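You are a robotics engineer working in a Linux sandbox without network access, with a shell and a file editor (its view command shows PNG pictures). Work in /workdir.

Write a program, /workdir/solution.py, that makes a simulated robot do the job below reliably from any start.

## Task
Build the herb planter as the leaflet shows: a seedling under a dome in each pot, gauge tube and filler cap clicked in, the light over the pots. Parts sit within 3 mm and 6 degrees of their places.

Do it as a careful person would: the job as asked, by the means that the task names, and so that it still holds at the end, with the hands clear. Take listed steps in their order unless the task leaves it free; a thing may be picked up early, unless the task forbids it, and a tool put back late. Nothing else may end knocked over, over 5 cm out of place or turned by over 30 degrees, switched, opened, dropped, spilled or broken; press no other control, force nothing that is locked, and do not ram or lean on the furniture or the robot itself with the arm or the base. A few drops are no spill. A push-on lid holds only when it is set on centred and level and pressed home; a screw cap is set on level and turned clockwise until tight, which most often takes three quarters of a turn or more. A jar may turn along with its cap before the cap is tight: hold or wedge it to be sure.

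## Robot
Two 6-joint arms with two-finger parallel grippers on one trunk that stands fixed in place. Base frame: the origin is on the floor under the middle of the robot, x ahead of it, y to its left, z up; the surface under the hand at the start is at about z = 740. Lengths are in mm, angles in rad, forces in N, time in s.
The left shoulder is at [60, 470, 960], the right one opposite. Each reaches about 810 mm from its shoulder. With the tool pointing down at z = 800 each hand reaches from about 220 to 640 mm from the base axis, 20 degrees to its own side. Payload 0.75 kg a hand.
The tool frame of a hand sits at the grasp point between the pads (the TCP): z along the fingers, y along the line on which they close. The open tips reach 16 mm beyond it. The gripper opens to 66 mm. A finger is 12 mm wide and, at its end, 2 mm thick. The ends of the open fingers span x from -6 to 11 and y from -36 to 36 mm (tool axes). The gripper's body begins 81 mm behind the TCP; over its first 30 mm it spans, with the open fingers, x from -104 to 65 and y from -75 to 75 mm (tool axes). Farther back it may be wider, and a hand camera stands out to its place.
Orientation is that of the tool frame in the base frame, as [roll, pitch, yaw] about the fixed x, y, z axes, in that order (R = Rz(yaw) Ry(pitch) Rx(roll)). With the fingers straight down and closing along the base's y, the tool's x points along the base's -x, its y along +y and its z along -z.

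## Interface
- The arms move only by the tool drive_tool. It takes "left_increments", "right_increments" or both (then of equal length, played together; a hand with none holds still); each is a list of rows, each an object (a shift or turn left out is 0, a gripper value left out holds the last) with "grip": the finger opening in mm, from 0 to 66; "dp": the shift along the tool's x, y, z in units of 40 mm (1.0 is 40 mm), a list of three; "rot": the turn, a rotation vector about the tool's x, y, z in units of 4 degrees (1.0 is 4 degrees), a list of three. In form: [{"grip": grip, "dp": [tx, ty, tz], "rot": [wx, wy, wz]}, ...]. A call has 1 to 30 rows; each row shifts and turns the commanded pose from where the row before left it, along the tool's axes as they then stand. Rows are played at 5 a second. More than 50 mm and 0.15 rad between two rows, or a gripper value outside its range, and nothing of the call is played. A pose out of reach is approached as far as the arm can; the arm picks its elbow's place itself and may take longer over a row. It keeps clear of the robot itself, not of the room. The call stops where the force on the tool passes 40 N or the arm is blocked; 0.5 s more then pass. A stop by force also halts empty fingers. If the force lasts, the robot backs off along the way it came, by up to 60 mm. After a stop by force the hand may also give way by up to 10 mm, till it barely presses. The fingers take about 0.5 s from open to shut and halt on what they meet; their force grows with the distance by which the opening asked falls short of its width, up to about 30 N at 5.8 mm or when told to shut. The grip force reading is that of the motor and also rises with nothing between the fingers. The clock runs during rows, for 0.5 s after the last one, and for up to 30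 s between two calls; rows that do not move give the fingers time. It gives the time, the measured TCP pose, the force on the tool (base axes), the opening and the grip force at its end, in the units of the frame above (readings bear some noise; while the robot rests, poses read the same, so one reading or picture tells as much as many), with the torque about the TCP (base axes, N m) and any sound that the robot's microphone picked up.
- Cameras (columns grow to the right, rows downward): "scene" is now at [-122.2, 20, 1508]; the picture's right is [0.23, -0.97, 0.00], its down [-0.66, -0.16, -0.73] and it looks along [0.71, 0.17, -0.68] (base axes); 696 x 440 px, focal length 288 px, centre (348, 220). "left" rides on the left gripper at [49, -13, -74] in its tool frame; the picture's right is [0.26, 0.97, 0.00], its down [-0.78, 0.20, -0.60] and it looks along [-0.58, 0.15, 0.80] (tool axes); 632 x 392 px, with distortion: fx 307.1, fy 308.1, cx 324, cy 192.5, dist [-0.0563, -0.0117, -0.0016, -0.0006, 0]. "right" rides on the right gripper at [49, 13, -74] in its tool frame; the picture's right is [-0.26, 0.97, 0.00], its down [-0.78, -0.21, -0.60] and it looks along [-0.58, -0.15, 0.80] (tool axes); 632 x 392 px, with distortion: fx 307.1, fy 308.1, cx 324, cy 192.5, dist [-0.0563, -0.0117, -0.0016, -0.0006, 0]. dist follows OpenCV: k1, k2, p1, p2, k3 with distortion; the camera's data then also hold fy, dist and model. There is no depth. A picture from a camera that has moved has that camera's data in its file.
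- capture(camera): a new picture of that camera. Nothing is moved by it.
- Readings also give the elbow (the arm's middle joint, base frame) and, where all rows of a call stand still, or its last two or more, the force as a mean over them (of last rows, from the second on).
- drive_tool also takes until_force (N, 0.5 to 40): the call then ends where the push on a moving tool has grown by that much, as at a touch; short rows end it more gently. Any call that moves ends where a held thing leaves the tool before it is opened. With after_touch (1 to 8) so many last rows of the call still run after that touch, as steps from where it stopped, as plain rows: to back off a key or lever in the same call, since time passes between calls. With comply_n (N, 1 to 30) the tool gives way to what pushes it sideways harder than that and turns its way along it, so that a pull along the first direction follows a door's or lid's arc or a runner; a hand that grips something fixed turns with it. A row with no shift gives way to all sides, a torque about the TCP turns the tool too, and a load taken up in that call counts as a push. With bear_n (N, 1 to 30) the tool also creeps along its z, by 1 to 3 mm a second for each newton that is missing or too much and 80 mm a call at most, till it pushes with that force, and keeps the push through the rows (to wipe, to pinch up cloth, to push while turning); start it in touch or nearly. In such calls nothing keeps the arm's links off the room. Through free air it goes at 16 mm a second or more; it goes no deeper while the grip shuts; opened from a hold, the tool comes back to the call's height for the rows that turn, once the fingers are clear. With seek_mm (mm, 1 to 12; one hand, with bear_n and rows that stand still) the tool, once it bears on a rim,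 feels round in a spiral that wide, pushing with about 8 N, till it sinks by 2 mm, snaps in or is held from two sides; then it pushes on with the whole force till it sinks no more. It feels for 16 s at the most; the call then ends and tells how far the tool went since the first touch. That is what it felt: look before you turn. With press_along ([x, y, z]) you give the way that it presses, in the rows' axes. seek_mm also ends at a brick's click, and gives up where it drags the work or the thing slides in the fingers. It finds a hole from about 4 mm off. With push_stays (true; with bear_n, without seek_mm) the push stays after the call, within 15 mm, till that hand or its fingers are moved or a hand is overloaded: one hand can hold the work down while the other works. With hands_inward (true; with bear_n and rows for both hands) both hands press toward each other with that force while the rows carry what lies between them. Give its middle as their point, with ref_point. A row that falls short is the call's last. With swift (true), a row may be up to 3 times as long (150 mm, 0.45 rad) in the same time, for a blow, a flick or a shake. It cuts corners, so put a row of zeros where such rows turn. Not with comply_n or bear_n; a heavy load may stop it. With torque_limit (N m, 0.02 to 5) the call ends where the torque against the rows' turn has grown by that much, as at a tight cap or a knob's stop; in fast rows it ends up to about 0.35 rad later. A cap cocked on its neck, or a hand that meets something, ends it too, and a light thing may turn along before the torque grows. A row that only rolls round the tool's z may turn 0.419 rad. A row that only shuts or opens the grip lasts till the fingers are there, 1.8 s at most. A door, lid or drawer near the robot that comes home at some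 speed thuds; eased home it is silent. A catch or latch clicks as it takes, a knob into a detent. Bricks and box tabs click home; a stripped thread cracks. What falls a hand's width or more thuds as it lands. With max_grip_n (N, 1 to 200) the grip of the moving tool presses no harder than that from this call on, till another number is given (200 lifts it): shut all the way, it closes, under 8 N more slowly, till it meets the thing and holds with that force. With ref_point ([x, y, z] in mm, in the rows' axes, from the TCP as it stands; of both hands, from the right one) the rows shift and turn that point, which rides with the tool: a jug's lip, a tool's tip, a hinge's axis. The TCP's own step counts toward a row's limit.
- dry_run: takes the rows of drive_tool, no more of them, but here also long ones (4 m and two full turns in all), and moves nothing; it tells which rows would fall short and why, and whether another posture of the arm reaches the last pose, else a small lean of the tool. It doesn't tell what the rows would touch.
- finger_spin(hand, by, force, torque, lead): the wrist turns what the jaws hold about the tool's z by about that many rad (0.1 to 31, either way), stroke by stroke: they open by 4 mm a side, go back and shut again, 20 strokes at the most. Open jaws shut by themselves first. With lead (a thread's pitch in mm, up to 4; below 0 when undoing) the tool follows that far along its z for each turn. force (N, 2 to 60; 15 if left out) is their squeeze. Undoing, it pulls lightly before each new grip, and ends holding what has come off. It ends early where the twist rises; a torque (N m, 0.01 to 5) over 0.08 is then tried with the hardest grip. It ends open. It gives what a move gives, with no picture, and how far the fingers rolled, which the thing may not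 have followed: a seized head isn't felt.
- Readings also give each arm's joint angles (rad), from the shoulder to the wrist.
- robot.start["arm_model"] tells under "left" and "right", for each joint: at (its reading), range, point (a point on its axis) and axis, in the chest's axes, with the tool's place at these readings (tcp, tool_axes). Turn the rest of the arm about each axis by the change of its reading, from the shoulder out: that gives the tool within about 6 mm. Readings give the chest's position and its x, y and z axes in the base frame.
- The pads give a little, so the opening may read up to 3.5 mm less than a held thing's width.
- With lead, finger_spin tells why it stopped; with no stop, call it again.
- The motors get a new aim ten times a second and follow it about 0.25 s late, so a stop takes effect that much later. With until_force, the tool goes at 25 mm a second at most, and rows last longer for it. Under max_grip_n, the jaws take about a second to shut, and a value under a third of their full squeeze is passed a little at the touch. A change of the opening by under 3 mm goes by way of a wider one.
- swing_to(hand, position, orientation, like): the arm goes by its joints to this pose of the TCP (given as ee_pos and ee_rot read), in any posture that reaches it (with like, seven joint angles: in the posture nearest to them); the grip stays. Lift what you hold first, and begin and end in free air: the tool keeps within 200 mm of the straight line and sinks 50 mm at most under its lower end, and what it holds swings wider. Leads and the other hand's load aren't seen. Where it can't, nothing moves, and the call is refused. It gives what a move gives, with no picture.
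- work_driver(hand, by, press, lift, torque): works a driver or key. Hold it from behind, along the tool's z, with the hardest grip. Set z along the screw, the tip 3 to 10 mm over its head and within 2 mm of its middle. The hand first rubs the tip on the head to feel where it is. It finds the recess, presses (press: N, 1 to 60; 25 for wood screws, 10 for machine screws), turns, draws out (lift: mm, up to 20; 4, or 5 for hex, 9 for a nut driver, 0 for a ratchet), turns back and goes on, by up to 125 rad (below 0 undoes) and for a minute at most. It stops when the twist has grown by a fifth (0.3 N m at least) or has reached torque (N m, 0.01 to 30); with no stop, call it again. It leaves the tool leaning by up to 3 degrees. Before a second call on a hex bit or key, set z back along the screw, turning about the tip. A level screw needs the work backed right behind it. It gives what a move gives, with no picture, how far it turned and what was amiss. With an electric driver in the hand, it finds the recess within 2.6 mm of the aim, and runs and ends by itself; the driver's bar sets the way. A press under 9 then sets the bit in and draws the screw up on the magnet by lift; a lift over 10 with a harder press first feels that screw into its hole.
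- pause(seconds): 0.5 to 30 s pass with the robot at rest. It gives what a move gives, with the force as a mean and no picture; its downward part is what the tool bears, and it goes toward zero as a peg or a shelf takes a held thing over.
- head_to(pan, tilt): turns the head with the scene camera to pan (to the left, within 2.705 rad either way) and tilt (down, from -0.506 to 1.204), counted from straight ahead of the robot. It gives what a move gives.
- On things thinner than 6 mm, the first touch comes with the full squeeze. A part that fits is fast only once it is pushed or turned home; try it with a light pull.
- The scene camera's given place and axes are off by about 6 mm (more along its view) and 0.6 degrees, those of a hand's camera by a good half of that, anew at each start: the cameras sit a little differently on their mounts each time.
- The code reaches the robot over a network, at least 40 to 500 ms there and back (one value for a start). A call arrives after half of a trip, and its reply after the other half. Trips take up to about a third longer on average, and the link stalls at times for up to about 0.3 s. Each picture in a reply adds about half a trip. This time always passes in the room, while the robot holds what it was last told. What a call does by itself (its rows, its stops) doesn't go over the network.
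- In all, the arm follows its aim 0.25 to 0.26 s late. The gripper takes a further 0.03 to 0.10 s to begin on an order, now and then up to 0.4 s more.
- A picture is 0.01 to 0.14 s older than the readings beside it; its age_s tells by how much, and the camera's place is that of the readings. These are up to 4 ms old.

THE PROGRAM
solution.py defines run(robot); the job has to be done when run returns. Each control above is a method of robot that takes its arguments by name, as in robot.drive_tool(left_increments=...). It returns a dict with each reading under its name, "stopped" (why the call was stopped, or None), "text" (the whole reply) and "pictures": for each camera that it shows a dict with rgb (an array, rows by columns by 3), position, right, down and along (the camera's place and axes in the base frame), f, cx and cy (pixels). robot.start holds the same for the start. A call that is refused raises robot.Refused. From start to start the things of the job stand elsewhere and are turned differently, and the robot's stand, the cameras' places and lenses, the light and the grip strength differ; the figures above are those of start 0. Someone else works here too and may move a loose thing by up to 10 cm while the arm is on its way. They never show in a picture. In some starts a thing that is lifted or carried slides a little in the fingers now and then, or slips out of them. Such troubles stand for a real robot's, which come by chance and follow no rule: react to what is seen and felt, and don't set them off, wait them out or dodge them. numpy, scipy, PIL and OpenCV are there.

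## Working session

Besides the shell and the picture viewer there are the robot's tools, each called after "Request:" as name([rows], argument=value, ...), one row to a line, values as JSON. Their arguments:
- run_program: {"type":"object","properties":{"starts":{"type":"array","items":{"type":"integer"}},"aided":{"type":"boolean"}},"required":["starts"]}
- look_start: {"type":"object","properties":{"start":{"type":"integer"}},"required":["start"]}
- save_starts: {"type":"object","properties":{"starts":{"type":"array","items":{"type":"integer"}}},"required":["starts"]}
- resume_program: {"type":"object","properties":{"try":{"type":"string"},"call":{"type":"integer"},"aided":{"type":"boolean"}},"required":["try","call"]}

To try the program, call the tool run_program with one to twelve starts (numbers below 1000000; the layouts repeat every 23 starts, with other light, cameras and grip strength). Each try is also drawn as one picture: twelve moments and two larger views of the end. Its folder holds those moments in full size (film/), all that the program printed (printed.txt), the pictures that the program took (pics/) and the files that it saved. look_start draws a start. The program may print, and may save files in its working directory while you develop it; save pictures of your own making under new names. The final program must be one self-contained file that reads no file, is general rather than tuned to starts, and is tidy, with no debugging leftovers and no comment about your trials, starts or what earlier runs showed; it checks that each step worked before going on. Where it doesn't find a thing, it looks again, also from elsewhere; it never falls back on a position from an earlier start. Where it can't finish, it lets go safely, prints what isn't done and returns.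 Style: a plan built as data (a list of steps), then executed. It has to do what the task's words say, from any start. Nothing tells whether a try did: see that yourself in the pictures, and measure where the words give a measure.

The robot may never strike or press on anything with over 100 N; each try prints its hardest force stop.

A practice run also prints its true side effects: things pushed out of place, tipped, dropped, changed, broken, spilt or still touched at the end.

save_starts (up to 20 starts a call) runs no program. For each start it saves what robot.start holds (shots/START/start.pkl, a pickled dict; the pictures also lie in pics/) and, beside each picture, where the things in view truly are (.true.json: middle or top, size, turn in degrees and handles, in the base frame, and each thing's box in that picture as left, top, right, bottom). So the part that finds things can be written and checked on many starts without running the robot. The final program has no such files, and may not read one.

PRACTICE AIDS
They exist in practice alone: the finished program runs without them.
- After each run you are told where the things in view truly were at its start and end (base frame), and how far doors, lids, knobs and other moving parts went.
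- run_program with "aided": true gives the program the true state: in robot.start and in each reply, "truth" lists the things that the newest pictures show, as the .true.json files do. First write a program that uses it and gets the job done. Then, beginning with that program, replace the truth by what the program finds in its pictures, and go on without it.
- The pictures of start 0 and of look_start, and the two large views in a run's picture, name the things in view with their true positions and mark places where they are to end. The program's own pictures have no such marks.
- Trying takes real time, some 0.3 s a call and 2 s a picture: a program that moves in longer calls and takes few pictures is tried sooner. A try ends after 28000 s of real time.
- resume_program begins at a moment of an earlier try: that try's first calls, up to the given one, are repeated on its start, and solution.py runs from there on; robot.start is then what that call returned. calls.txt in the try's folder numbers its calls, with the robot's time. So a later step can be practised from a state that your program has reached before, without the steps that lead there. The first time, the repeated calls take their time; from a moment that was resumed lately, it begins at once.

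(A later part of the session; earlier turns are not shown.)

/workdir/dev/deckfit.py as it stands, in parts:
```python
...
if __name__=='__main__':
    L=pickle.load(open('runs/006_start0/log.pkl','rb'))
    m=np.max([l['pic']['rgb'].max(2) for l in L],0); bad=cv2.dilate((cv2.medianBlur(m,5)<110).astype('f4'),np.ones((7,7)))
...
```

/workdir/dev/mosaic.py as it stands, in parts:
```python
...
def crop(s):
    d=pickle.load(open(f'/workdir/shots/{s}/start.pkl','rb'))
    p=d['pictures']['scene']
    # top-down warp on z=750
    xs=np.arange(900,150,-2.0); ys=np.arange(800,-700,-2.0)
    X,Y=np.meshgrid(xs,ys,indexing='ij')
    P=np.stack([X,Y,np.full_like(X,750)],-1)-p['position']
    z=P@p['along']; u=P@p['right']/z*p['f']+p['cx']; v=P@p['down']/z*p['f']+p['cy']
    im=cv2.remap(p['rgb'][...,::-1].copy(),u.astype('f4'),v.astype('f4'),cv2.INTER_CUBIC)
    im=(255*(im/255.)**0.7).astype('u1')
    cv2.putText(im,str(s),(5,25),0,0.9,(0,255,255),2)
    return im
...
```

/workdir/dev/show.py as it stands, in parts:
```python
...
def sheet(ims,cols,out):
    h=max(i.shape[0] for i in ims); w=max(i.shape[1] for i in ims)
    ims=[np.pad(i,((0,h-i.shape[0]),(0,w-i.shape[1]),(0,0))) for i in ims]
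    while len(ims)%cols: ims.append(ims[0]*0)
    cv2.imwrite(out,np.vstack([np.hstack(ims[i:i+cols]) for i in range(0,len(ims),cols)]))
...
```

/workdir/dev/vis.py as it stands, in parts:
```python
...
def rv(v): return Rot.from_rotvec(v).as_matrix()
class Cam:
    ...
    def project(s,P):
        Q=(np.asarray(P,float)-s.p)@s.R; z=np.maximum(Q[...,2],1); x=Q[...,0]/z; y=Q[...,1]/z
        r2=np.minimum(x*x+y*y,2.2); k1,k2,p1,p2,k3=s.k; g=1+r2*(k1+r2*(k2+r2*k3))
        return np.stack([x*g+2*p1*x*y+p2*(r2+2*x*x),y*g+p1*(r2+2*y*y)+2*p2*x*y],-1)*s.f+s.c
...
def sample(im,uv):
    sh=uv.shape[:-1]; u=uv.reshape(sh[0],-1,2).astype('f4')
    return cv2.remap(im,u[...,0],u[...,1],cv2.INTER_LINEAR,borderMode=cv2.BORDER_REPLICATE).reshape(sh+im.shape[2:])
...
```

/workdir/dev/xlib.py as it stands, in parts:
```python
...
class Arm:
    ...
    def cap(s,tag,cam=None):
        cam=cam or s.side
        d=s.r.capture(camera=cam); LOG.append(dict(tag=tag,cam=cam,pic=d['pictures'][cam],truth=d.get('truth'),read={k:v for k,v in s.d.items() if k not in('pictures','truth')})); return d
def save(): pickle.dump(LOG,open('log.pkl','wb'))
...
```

View /tmp/a.png

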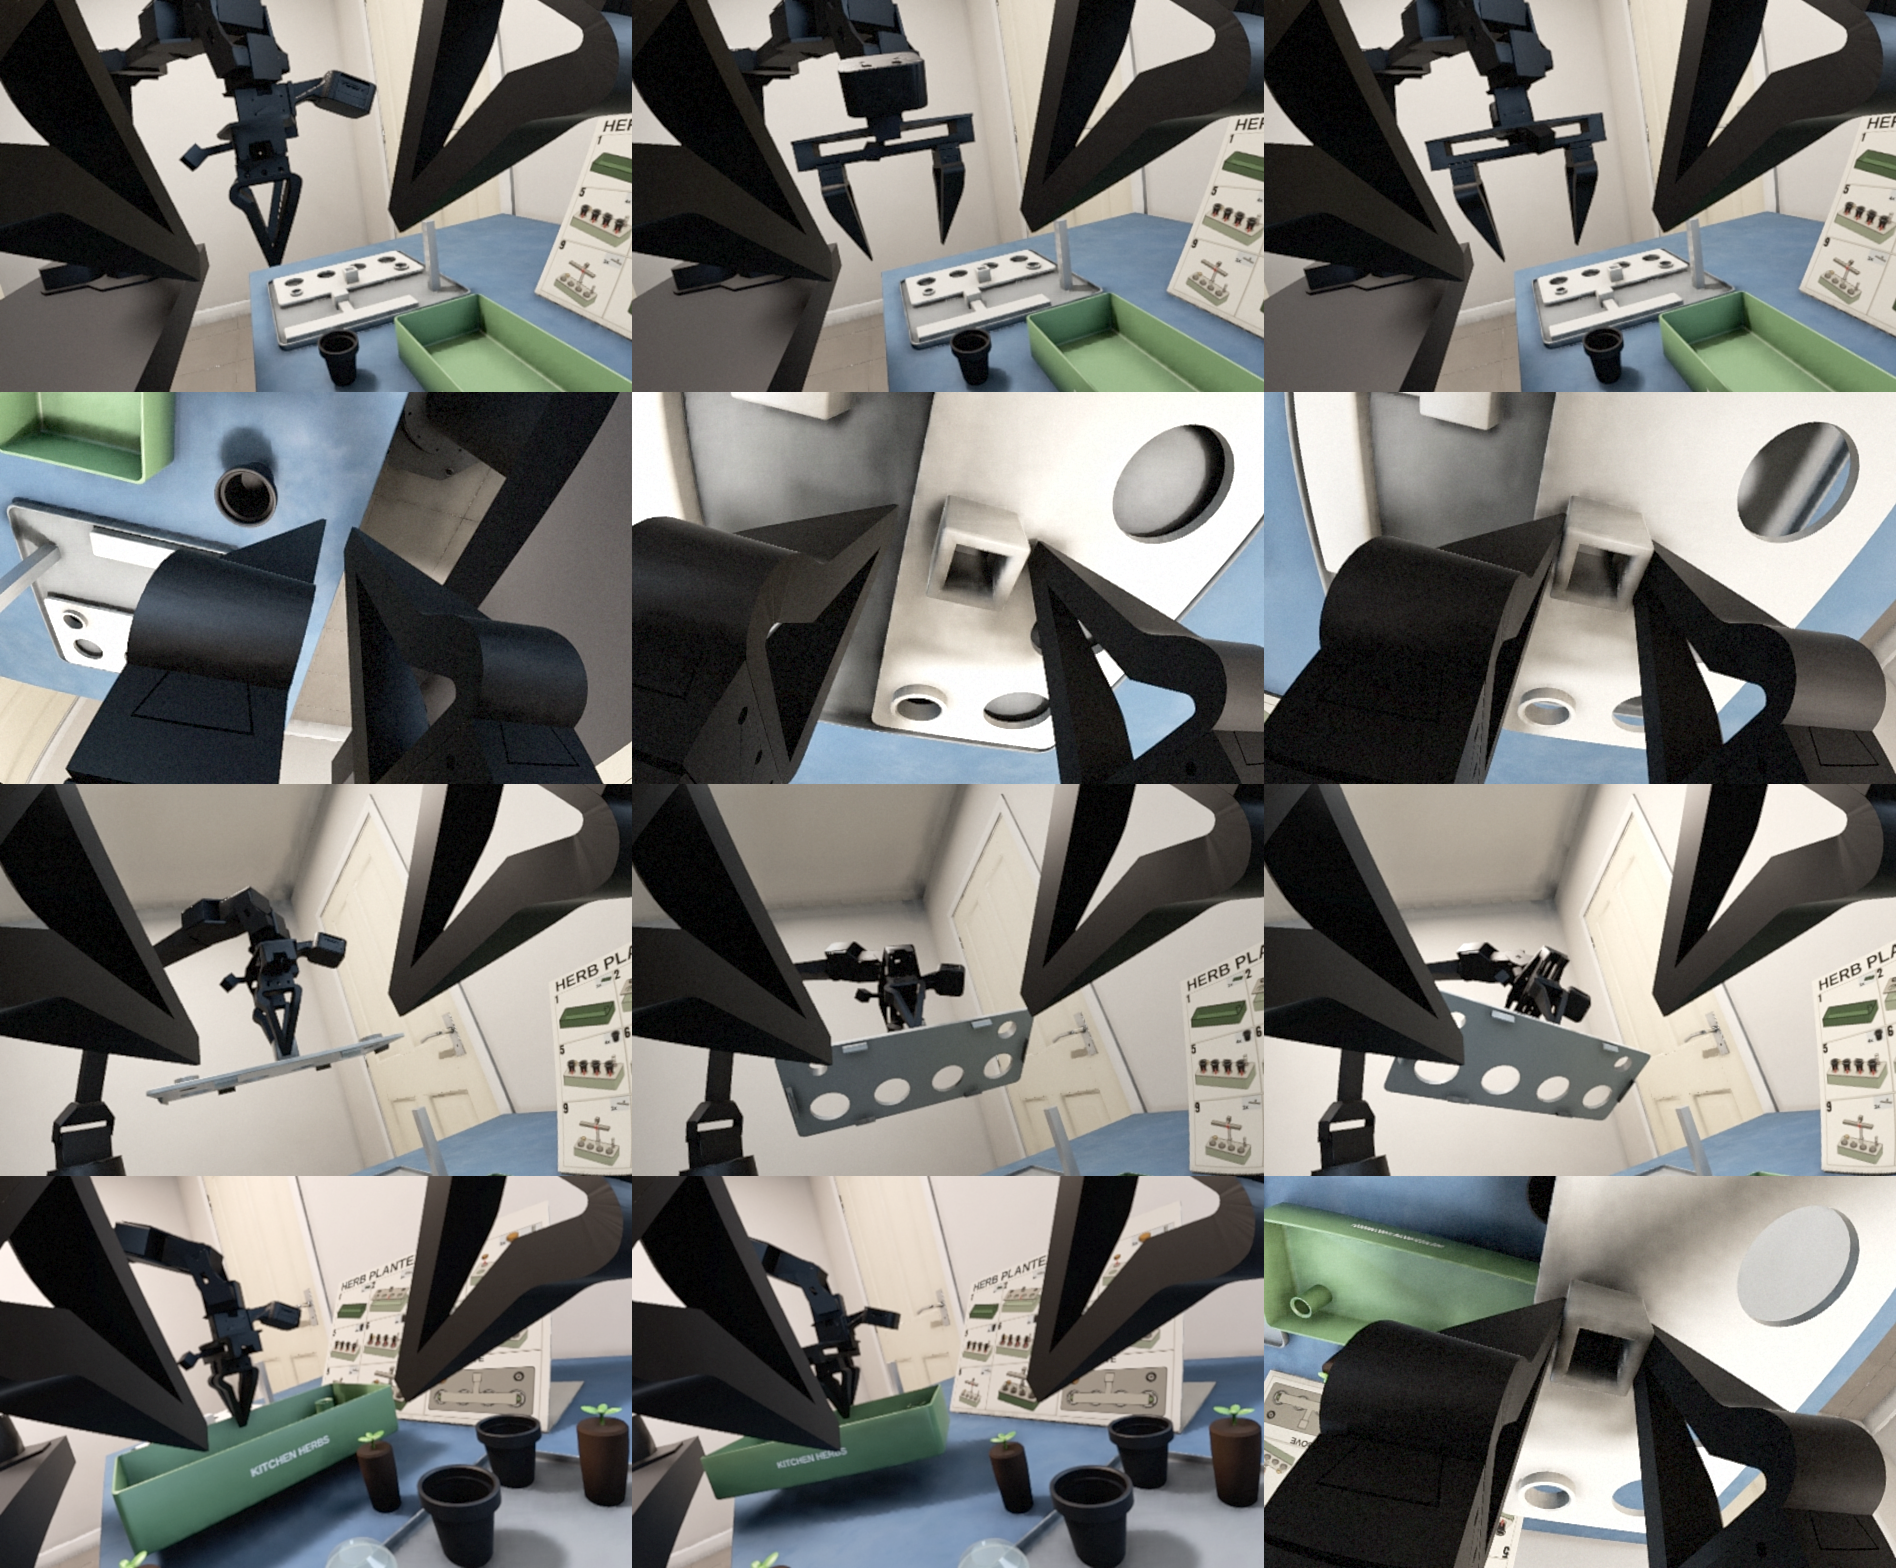

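```bash
cd /workdir; python3 - <<'E'
import sys; sys.path.insert(0,'dev')
from vis import *; from show import sheet
np.set_printoptions(suppress=True,precision=3,linewidth=150)
for s in (0,1,3,19,7):
    d=pickle.load(open(f'shots/{s}/start.pkl','rb'))
    for side in('left','right'):
        c=Cam(d['pictures'][side]); t=np.array(d[side+'_ee_pos']); Rt=Rot.from_euler('xyz',d[side+'_ee_rot']).as_matrix()
        print(s,side,(Rt.T@(c.p-t)).round(1),Rot.from_matrix(Rt.T@c.R).as_rotvec(),c.f,c.c,c.k,c.w,c.h,d['pictures']['scene']['f'])
L=pickle.load(open('runs/006_start0/log.pkl','rb'))
im=np.mean([l['pic']['rgb'] for l in L],0); im=(255*(im/255)**.5).astype('u1')
c=Cam(L[0]['pic']); c.rgb=im
c.R=np.array([[0.256,0.9667,0.001],[-0.776,0.206,-0.596],[-0.5763,0.1519,0.803]]).T@rv(np.radians([-.03,-.13,-.08])); c.p=np.array([48.3+3,-12.5-3.4,-73.9-7.9])
ims=[]
for y in (-33.05,33.05):
    Z,X=np.meshgrid(np.arange(-80,25,1/8),np.arange(-40,40,1/8),indexing='ij')
    o=sample(im,c.project(np.stack([X,np.full_like(X,y),Z],-1)))[...,::-1].copy()
    for v in range(-80,25,10): cv2.line(o,(0,(v+80)*8),(640,(v+80)*8),(0,0,255) if v==0 else (0,200,0),1); cv2.putText(o,str(v),(2,(v+80)*8-2),0,.4,(0,255,255))
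    for v in range(-40,40,10): cv2.line(o,((v+40)*8,0),((v+40)*8,900),(0,0,255) if v==0 else (0,200,0),1); cv2.putText(o,str(v),((v+40)*8+2,830),0,.4,(0,255,255))
    ims.append(o)
sheet(ims,2,'/tmp/a.png')
E
```

```text
0 left [ 48.2 -12.8 -73.9] [-0.543 -0.419  1.264] [307.1 308.1] [324.  192.5] [-0.056 -0.012 -0.002 -0.001  0.   ] 632 392 287.6
0 right [ 48.4  12.5 -74.2] [-0.448 -0.582  1.761] [307.1 308.1] [324.  192.5] [-0.056 -0.012 -0.002 -0.001  0.   ] 632 392 287.6
1 left [ 49.1 -12.7 -73.9] [-0.545 -0.42   1.265] [307.1 308.1] [324.  192.5] [-0.056 -0.012 -0.002 -0.001  0.   ] 632 392 325.4
1 right [ 48.7  13.  -74.3] [-0.448 -0.584  1.759] [307.1 308.1] [324.  192.5] [-0.056 -0.012 -0.002 -0.001  0.   ] 632 392 325.4
3 left [ 48.3 -13.1 -73.9] [-0.543 -0.418  1.265] [307.1 308.1] [324.  192.5] [-0.056 -0.012 -0.002 -0.001  0.   ] 632 392 297.4
3 right [ 48.7  12.8 -74.3] [-0.448 -0.584  1.76 ] [307.1 308.1] [324.  192.5] [-0.056 -0.012 -0.002 -0.001  0.   ] 632 392 297.4
19 left [ 48.1 -13.1 -73.8] [-0.543 -0.42   1.264] [307.1 308.1] [324.  192.5] [-0.056 -0.012 -0.002 -0.001  0.   ] 632 392 292.3
19 right [ 48.7  12.8 -74.3] [-0.446 -0.584  1.759] [307.1 308.1] [324.  192.5] [-0.056 -0.012 -0.002 -0.001  0.   ] 632 392 292.3
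7 left [ 49.2 -12.8 -73.8] [-0.545 -0.417  1.265] [307.1 308.1] [324.  192.5] [-0.056 -0.012 -0.002 -0.001  0.   ] 632 392 300.3
7 right [ 48.5  13.  -74.4] [-0.45  -0.582  1.761] [307.1 308.1] [324.  192.5] [-0.056 -0.012 -0.002 -0.001  0.   ] 632 392 300.3
```

View /tmp/a.png

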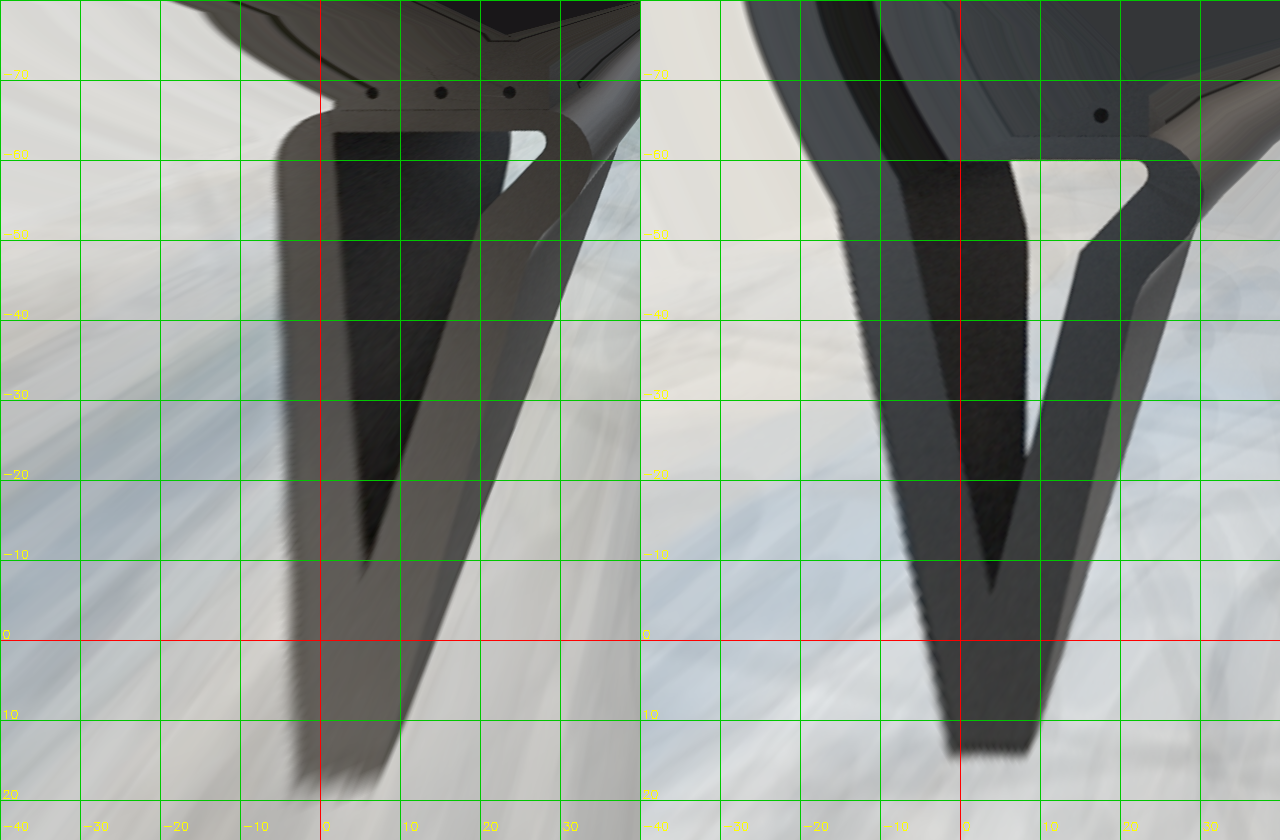

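```bash
cd /workdir; python3 - <<'E'
import sys; sys.path.insert(0,'dev')
from vis import *; from show import sheet
np.set_printoptions(suppress=True,precision=2,linewidth=150)
o=np.array([48.3+3,-12.5-3.4,-73.9-7.9])
for n,a,b in (('tip-',(-3,18),(-1.5,14.3)),('tip+',(7.3,18),(8.6,14.3)),('apex',(5.8,-8.5),(3.8,-5.8)),('bend',(20.3,-53),(15,-48.6)),('screw',(23.6,-68.5),(17.6,-65.5)),('win',(28.3,-62),(23.5,-58)),('bulge',(34,-60),(30,-55))):
    d1=np.array([a[0],-33.05,a[1]])-o; d2=(np.array([b[0],33.05,b[1]])-o)*[1,-1,1]; o2=o*[1,-1,1]
    t=np.linalg.lstsq(np.stack([d1,-d2],1),o2-o,rcond=None)[0]; print(n,o+t[0]*d1,o2+t[1]*d2)
# gripper seen from the right camera, rectified on the tool's middle planes
L=pickle.load(open('runs/010_start0/log.pkl','rb'))
ims=[]
for i,h in ((0,0),(1,-90),(3,90)):
    c=Cam(L[i]['pic']); c.rgb=(255*(c.rgb/255.)**.5).astype('u1')
    Z,X=np.meshgrid(np.arange(1190,900,-1/3),np.arange(215,455,1/3),indexing='ij')
    o=sample(c.rgb,c.project(np.stack([X,np.full_like(X,60),Z],-1)))[...,::-1].copy()
    for v in range(900,1190,20): cv2.line(o,(0,(1190-v)*3),(720,(1190-v)*3),(0,200,0),1); cv2.putText(o,str(v),(2,(1190-v)*3-2),0,.4,(0,0,255))
    for v in range(220,455,20): cv2.line(o,((v-215)*3,0),((v-215)*3,900),(0,200,0),1); cv2.putText(o,str(v),((v-215)*3+2,860),0,.4,(0,0,255))
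    ims.append(o)
sheet(ims,3,'/tmp/a.png')
E
```

```text
tip- [ -0.12 -32.14  12.72] [ -0.51 -32.14  12.51]
tip+ [  9.69 -32.12  12.59] [  9.41 -32.12  12.47]
apex [  3.03 -34.1   -4.03] [  2.79 -34.09  -4.18]
bend [ 11.81 -37.75 -45.11] [ 11.52 -37.74 -45.42]
screw [ 13.05 -39.58 -63.44] [ 13.1  -39.58 -63.33]
win [ 20.1  -39.16 -54.94] [ 20.03 -39.16 -55.03]
bulge [ 27.01 -39.98 -51.19] [ 26.98 -39.98 -51.2 ]
```

View /tmp/a.png

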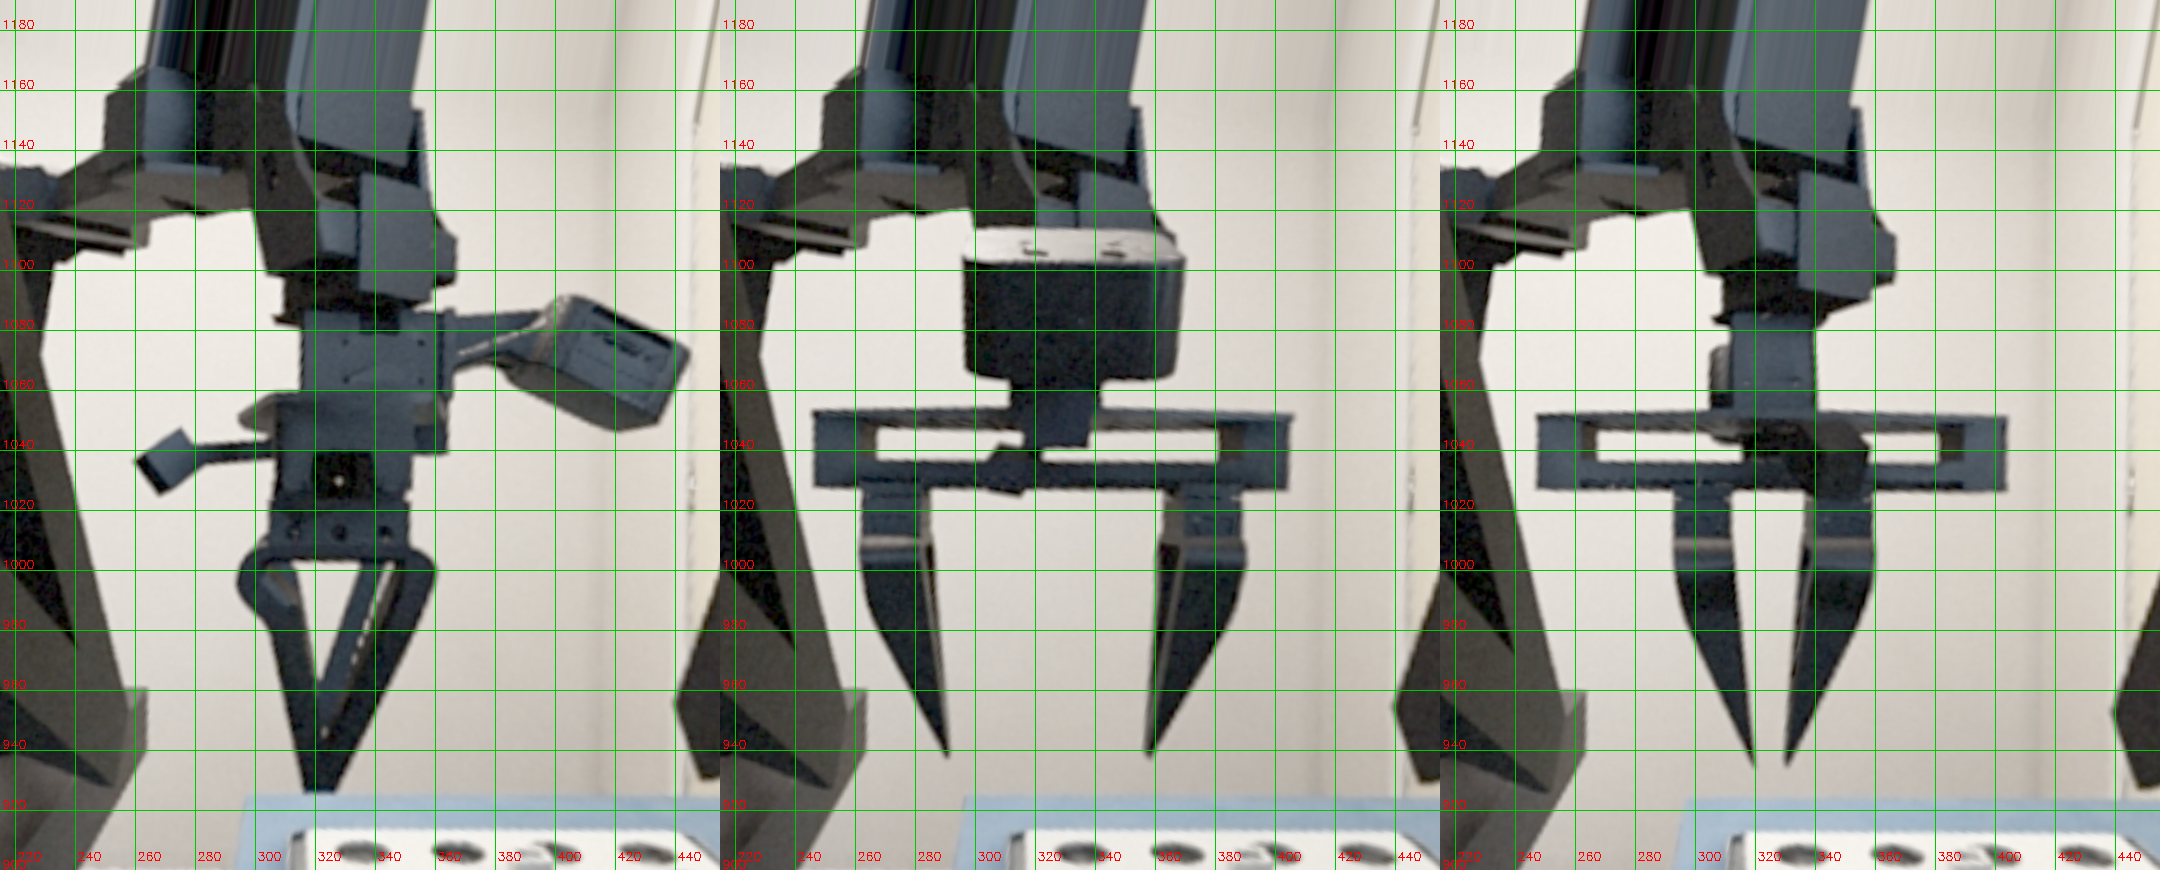

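```bash
cd /workdir
python3 - <<'E'
import sys; sys.path.insert(0,'dev')
from vis import *; from show import sheet
ims=[]
for s,c in ((0,'right'),(1,'right'),(5,'right'),(8,'right'),(12,'right'),(21,'right'),(6,'right'),(17,'right')):
    d=pickle.load(open(f'shots/{s}/start.pkl','rb')); I=d['pictures'][c]['rgb'][:290,:480].astype('f4')
    l=np.log(cv2.GaussianBlur(I,(0,0),1)+8)
    g=l[...,1]-.5*(l[...,0]+l[...,2]); g2=l[...,1]-.75*l[...,0]-.25*l[...,2]
    f=lambda a:cv2.applyColorMap(np.clip(a,0,255).astype('u1'),cv2.COLORMAP_TURBO)
    ims+=[I[...,::-1].astype('u1'),f(100+g*1200)]
sheet(ims,4,'/tmp/a.png')
E
```

```text
(no output)
```

View /tmp/a.png

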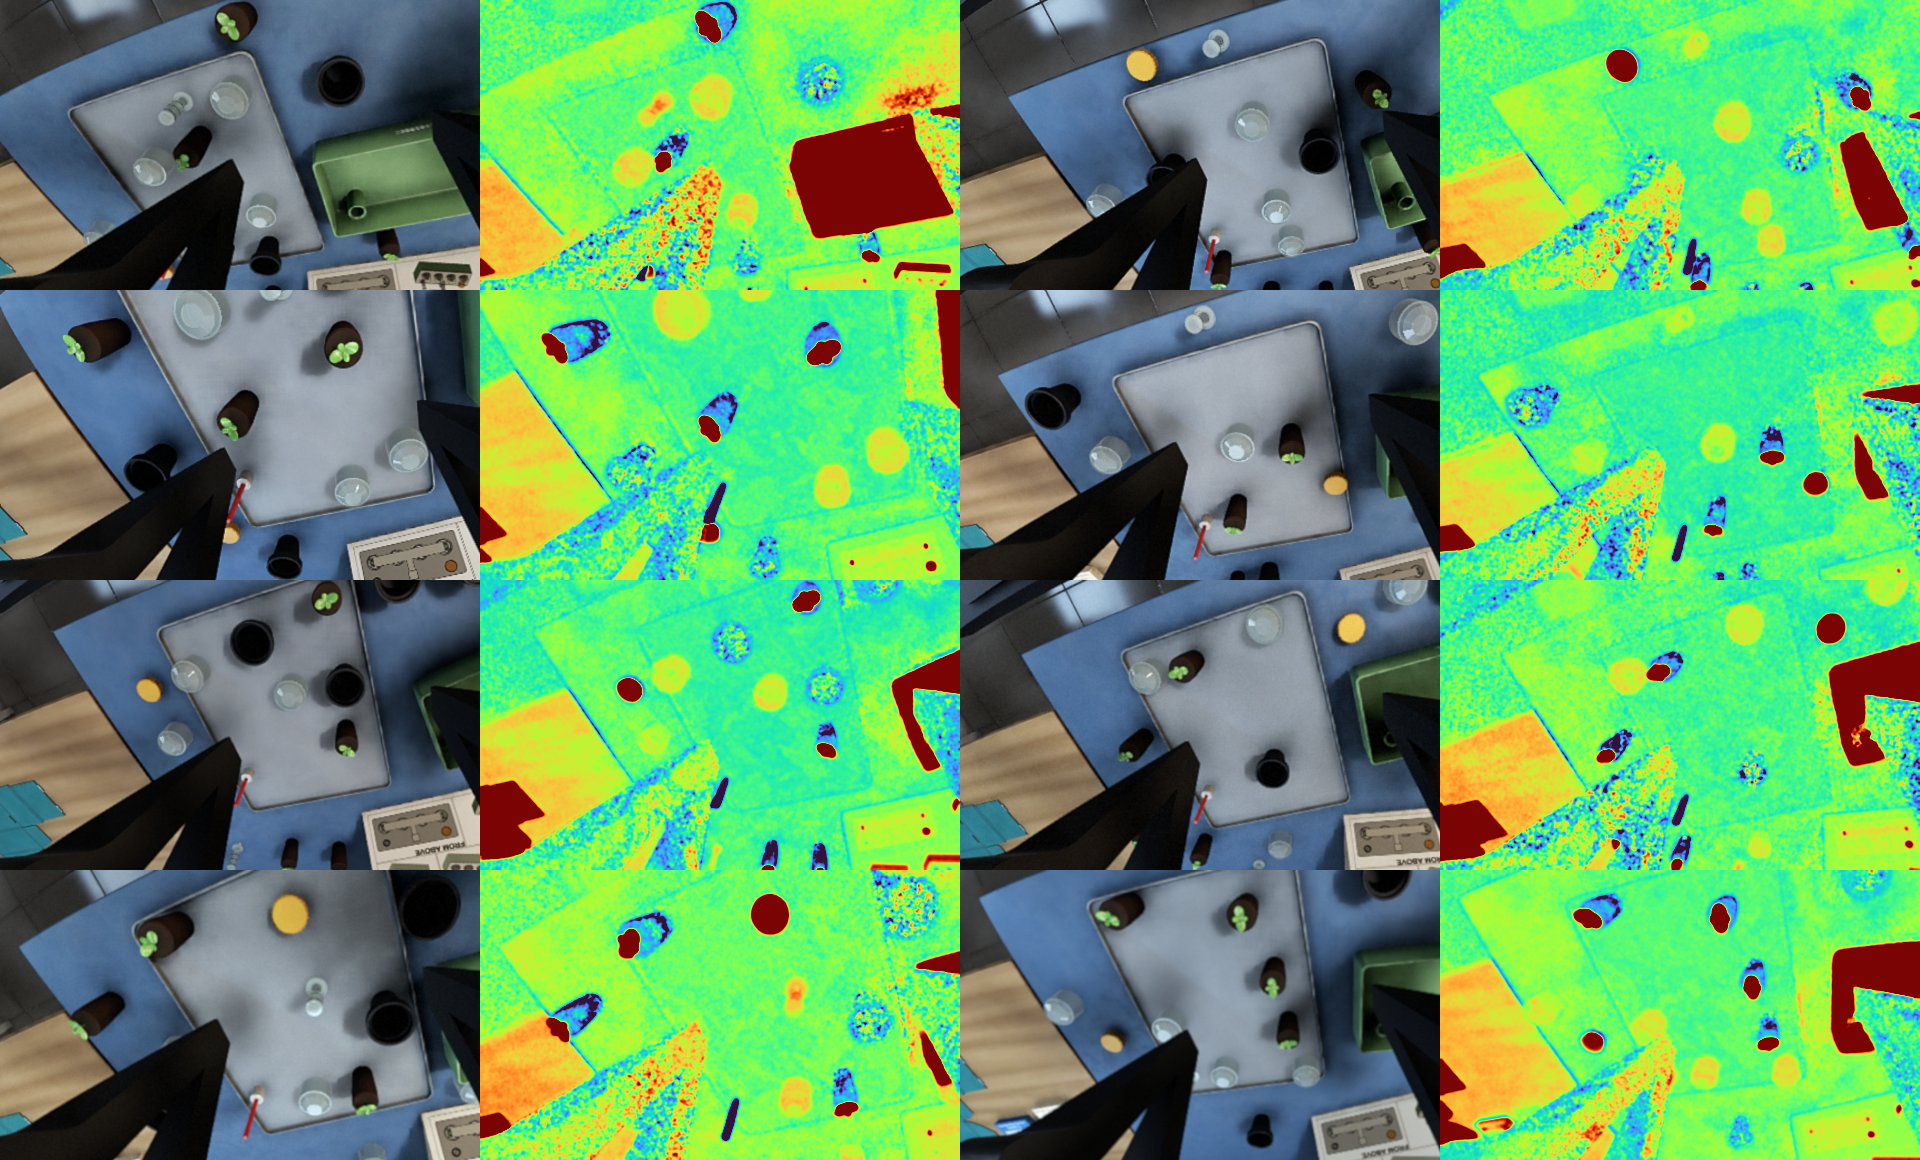

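```bash
cd /workdir; ls; ls dev runs; wc -l dev/*.py
```

```text
dev
pics
runs
shots
solution.py
start0
dev:
__pycache__
deckfit.py
kin0.py
mosaic.py
plot.py
show.py
vis.py
xlib.py

runs:
002_start1
004_start0
005_start0
006_start0
007_start0
008_start0
009_start1
009_start16
009_start19
010_start0
010_start14
   58 dev/deckfit.py
   35 dev/kin0.py
   17 dev/mosaic.py
    9 dev/plot.py
   15 dev/show.py
   30 dev/vis.py
   59 dev/xlib.py
  223 total
```

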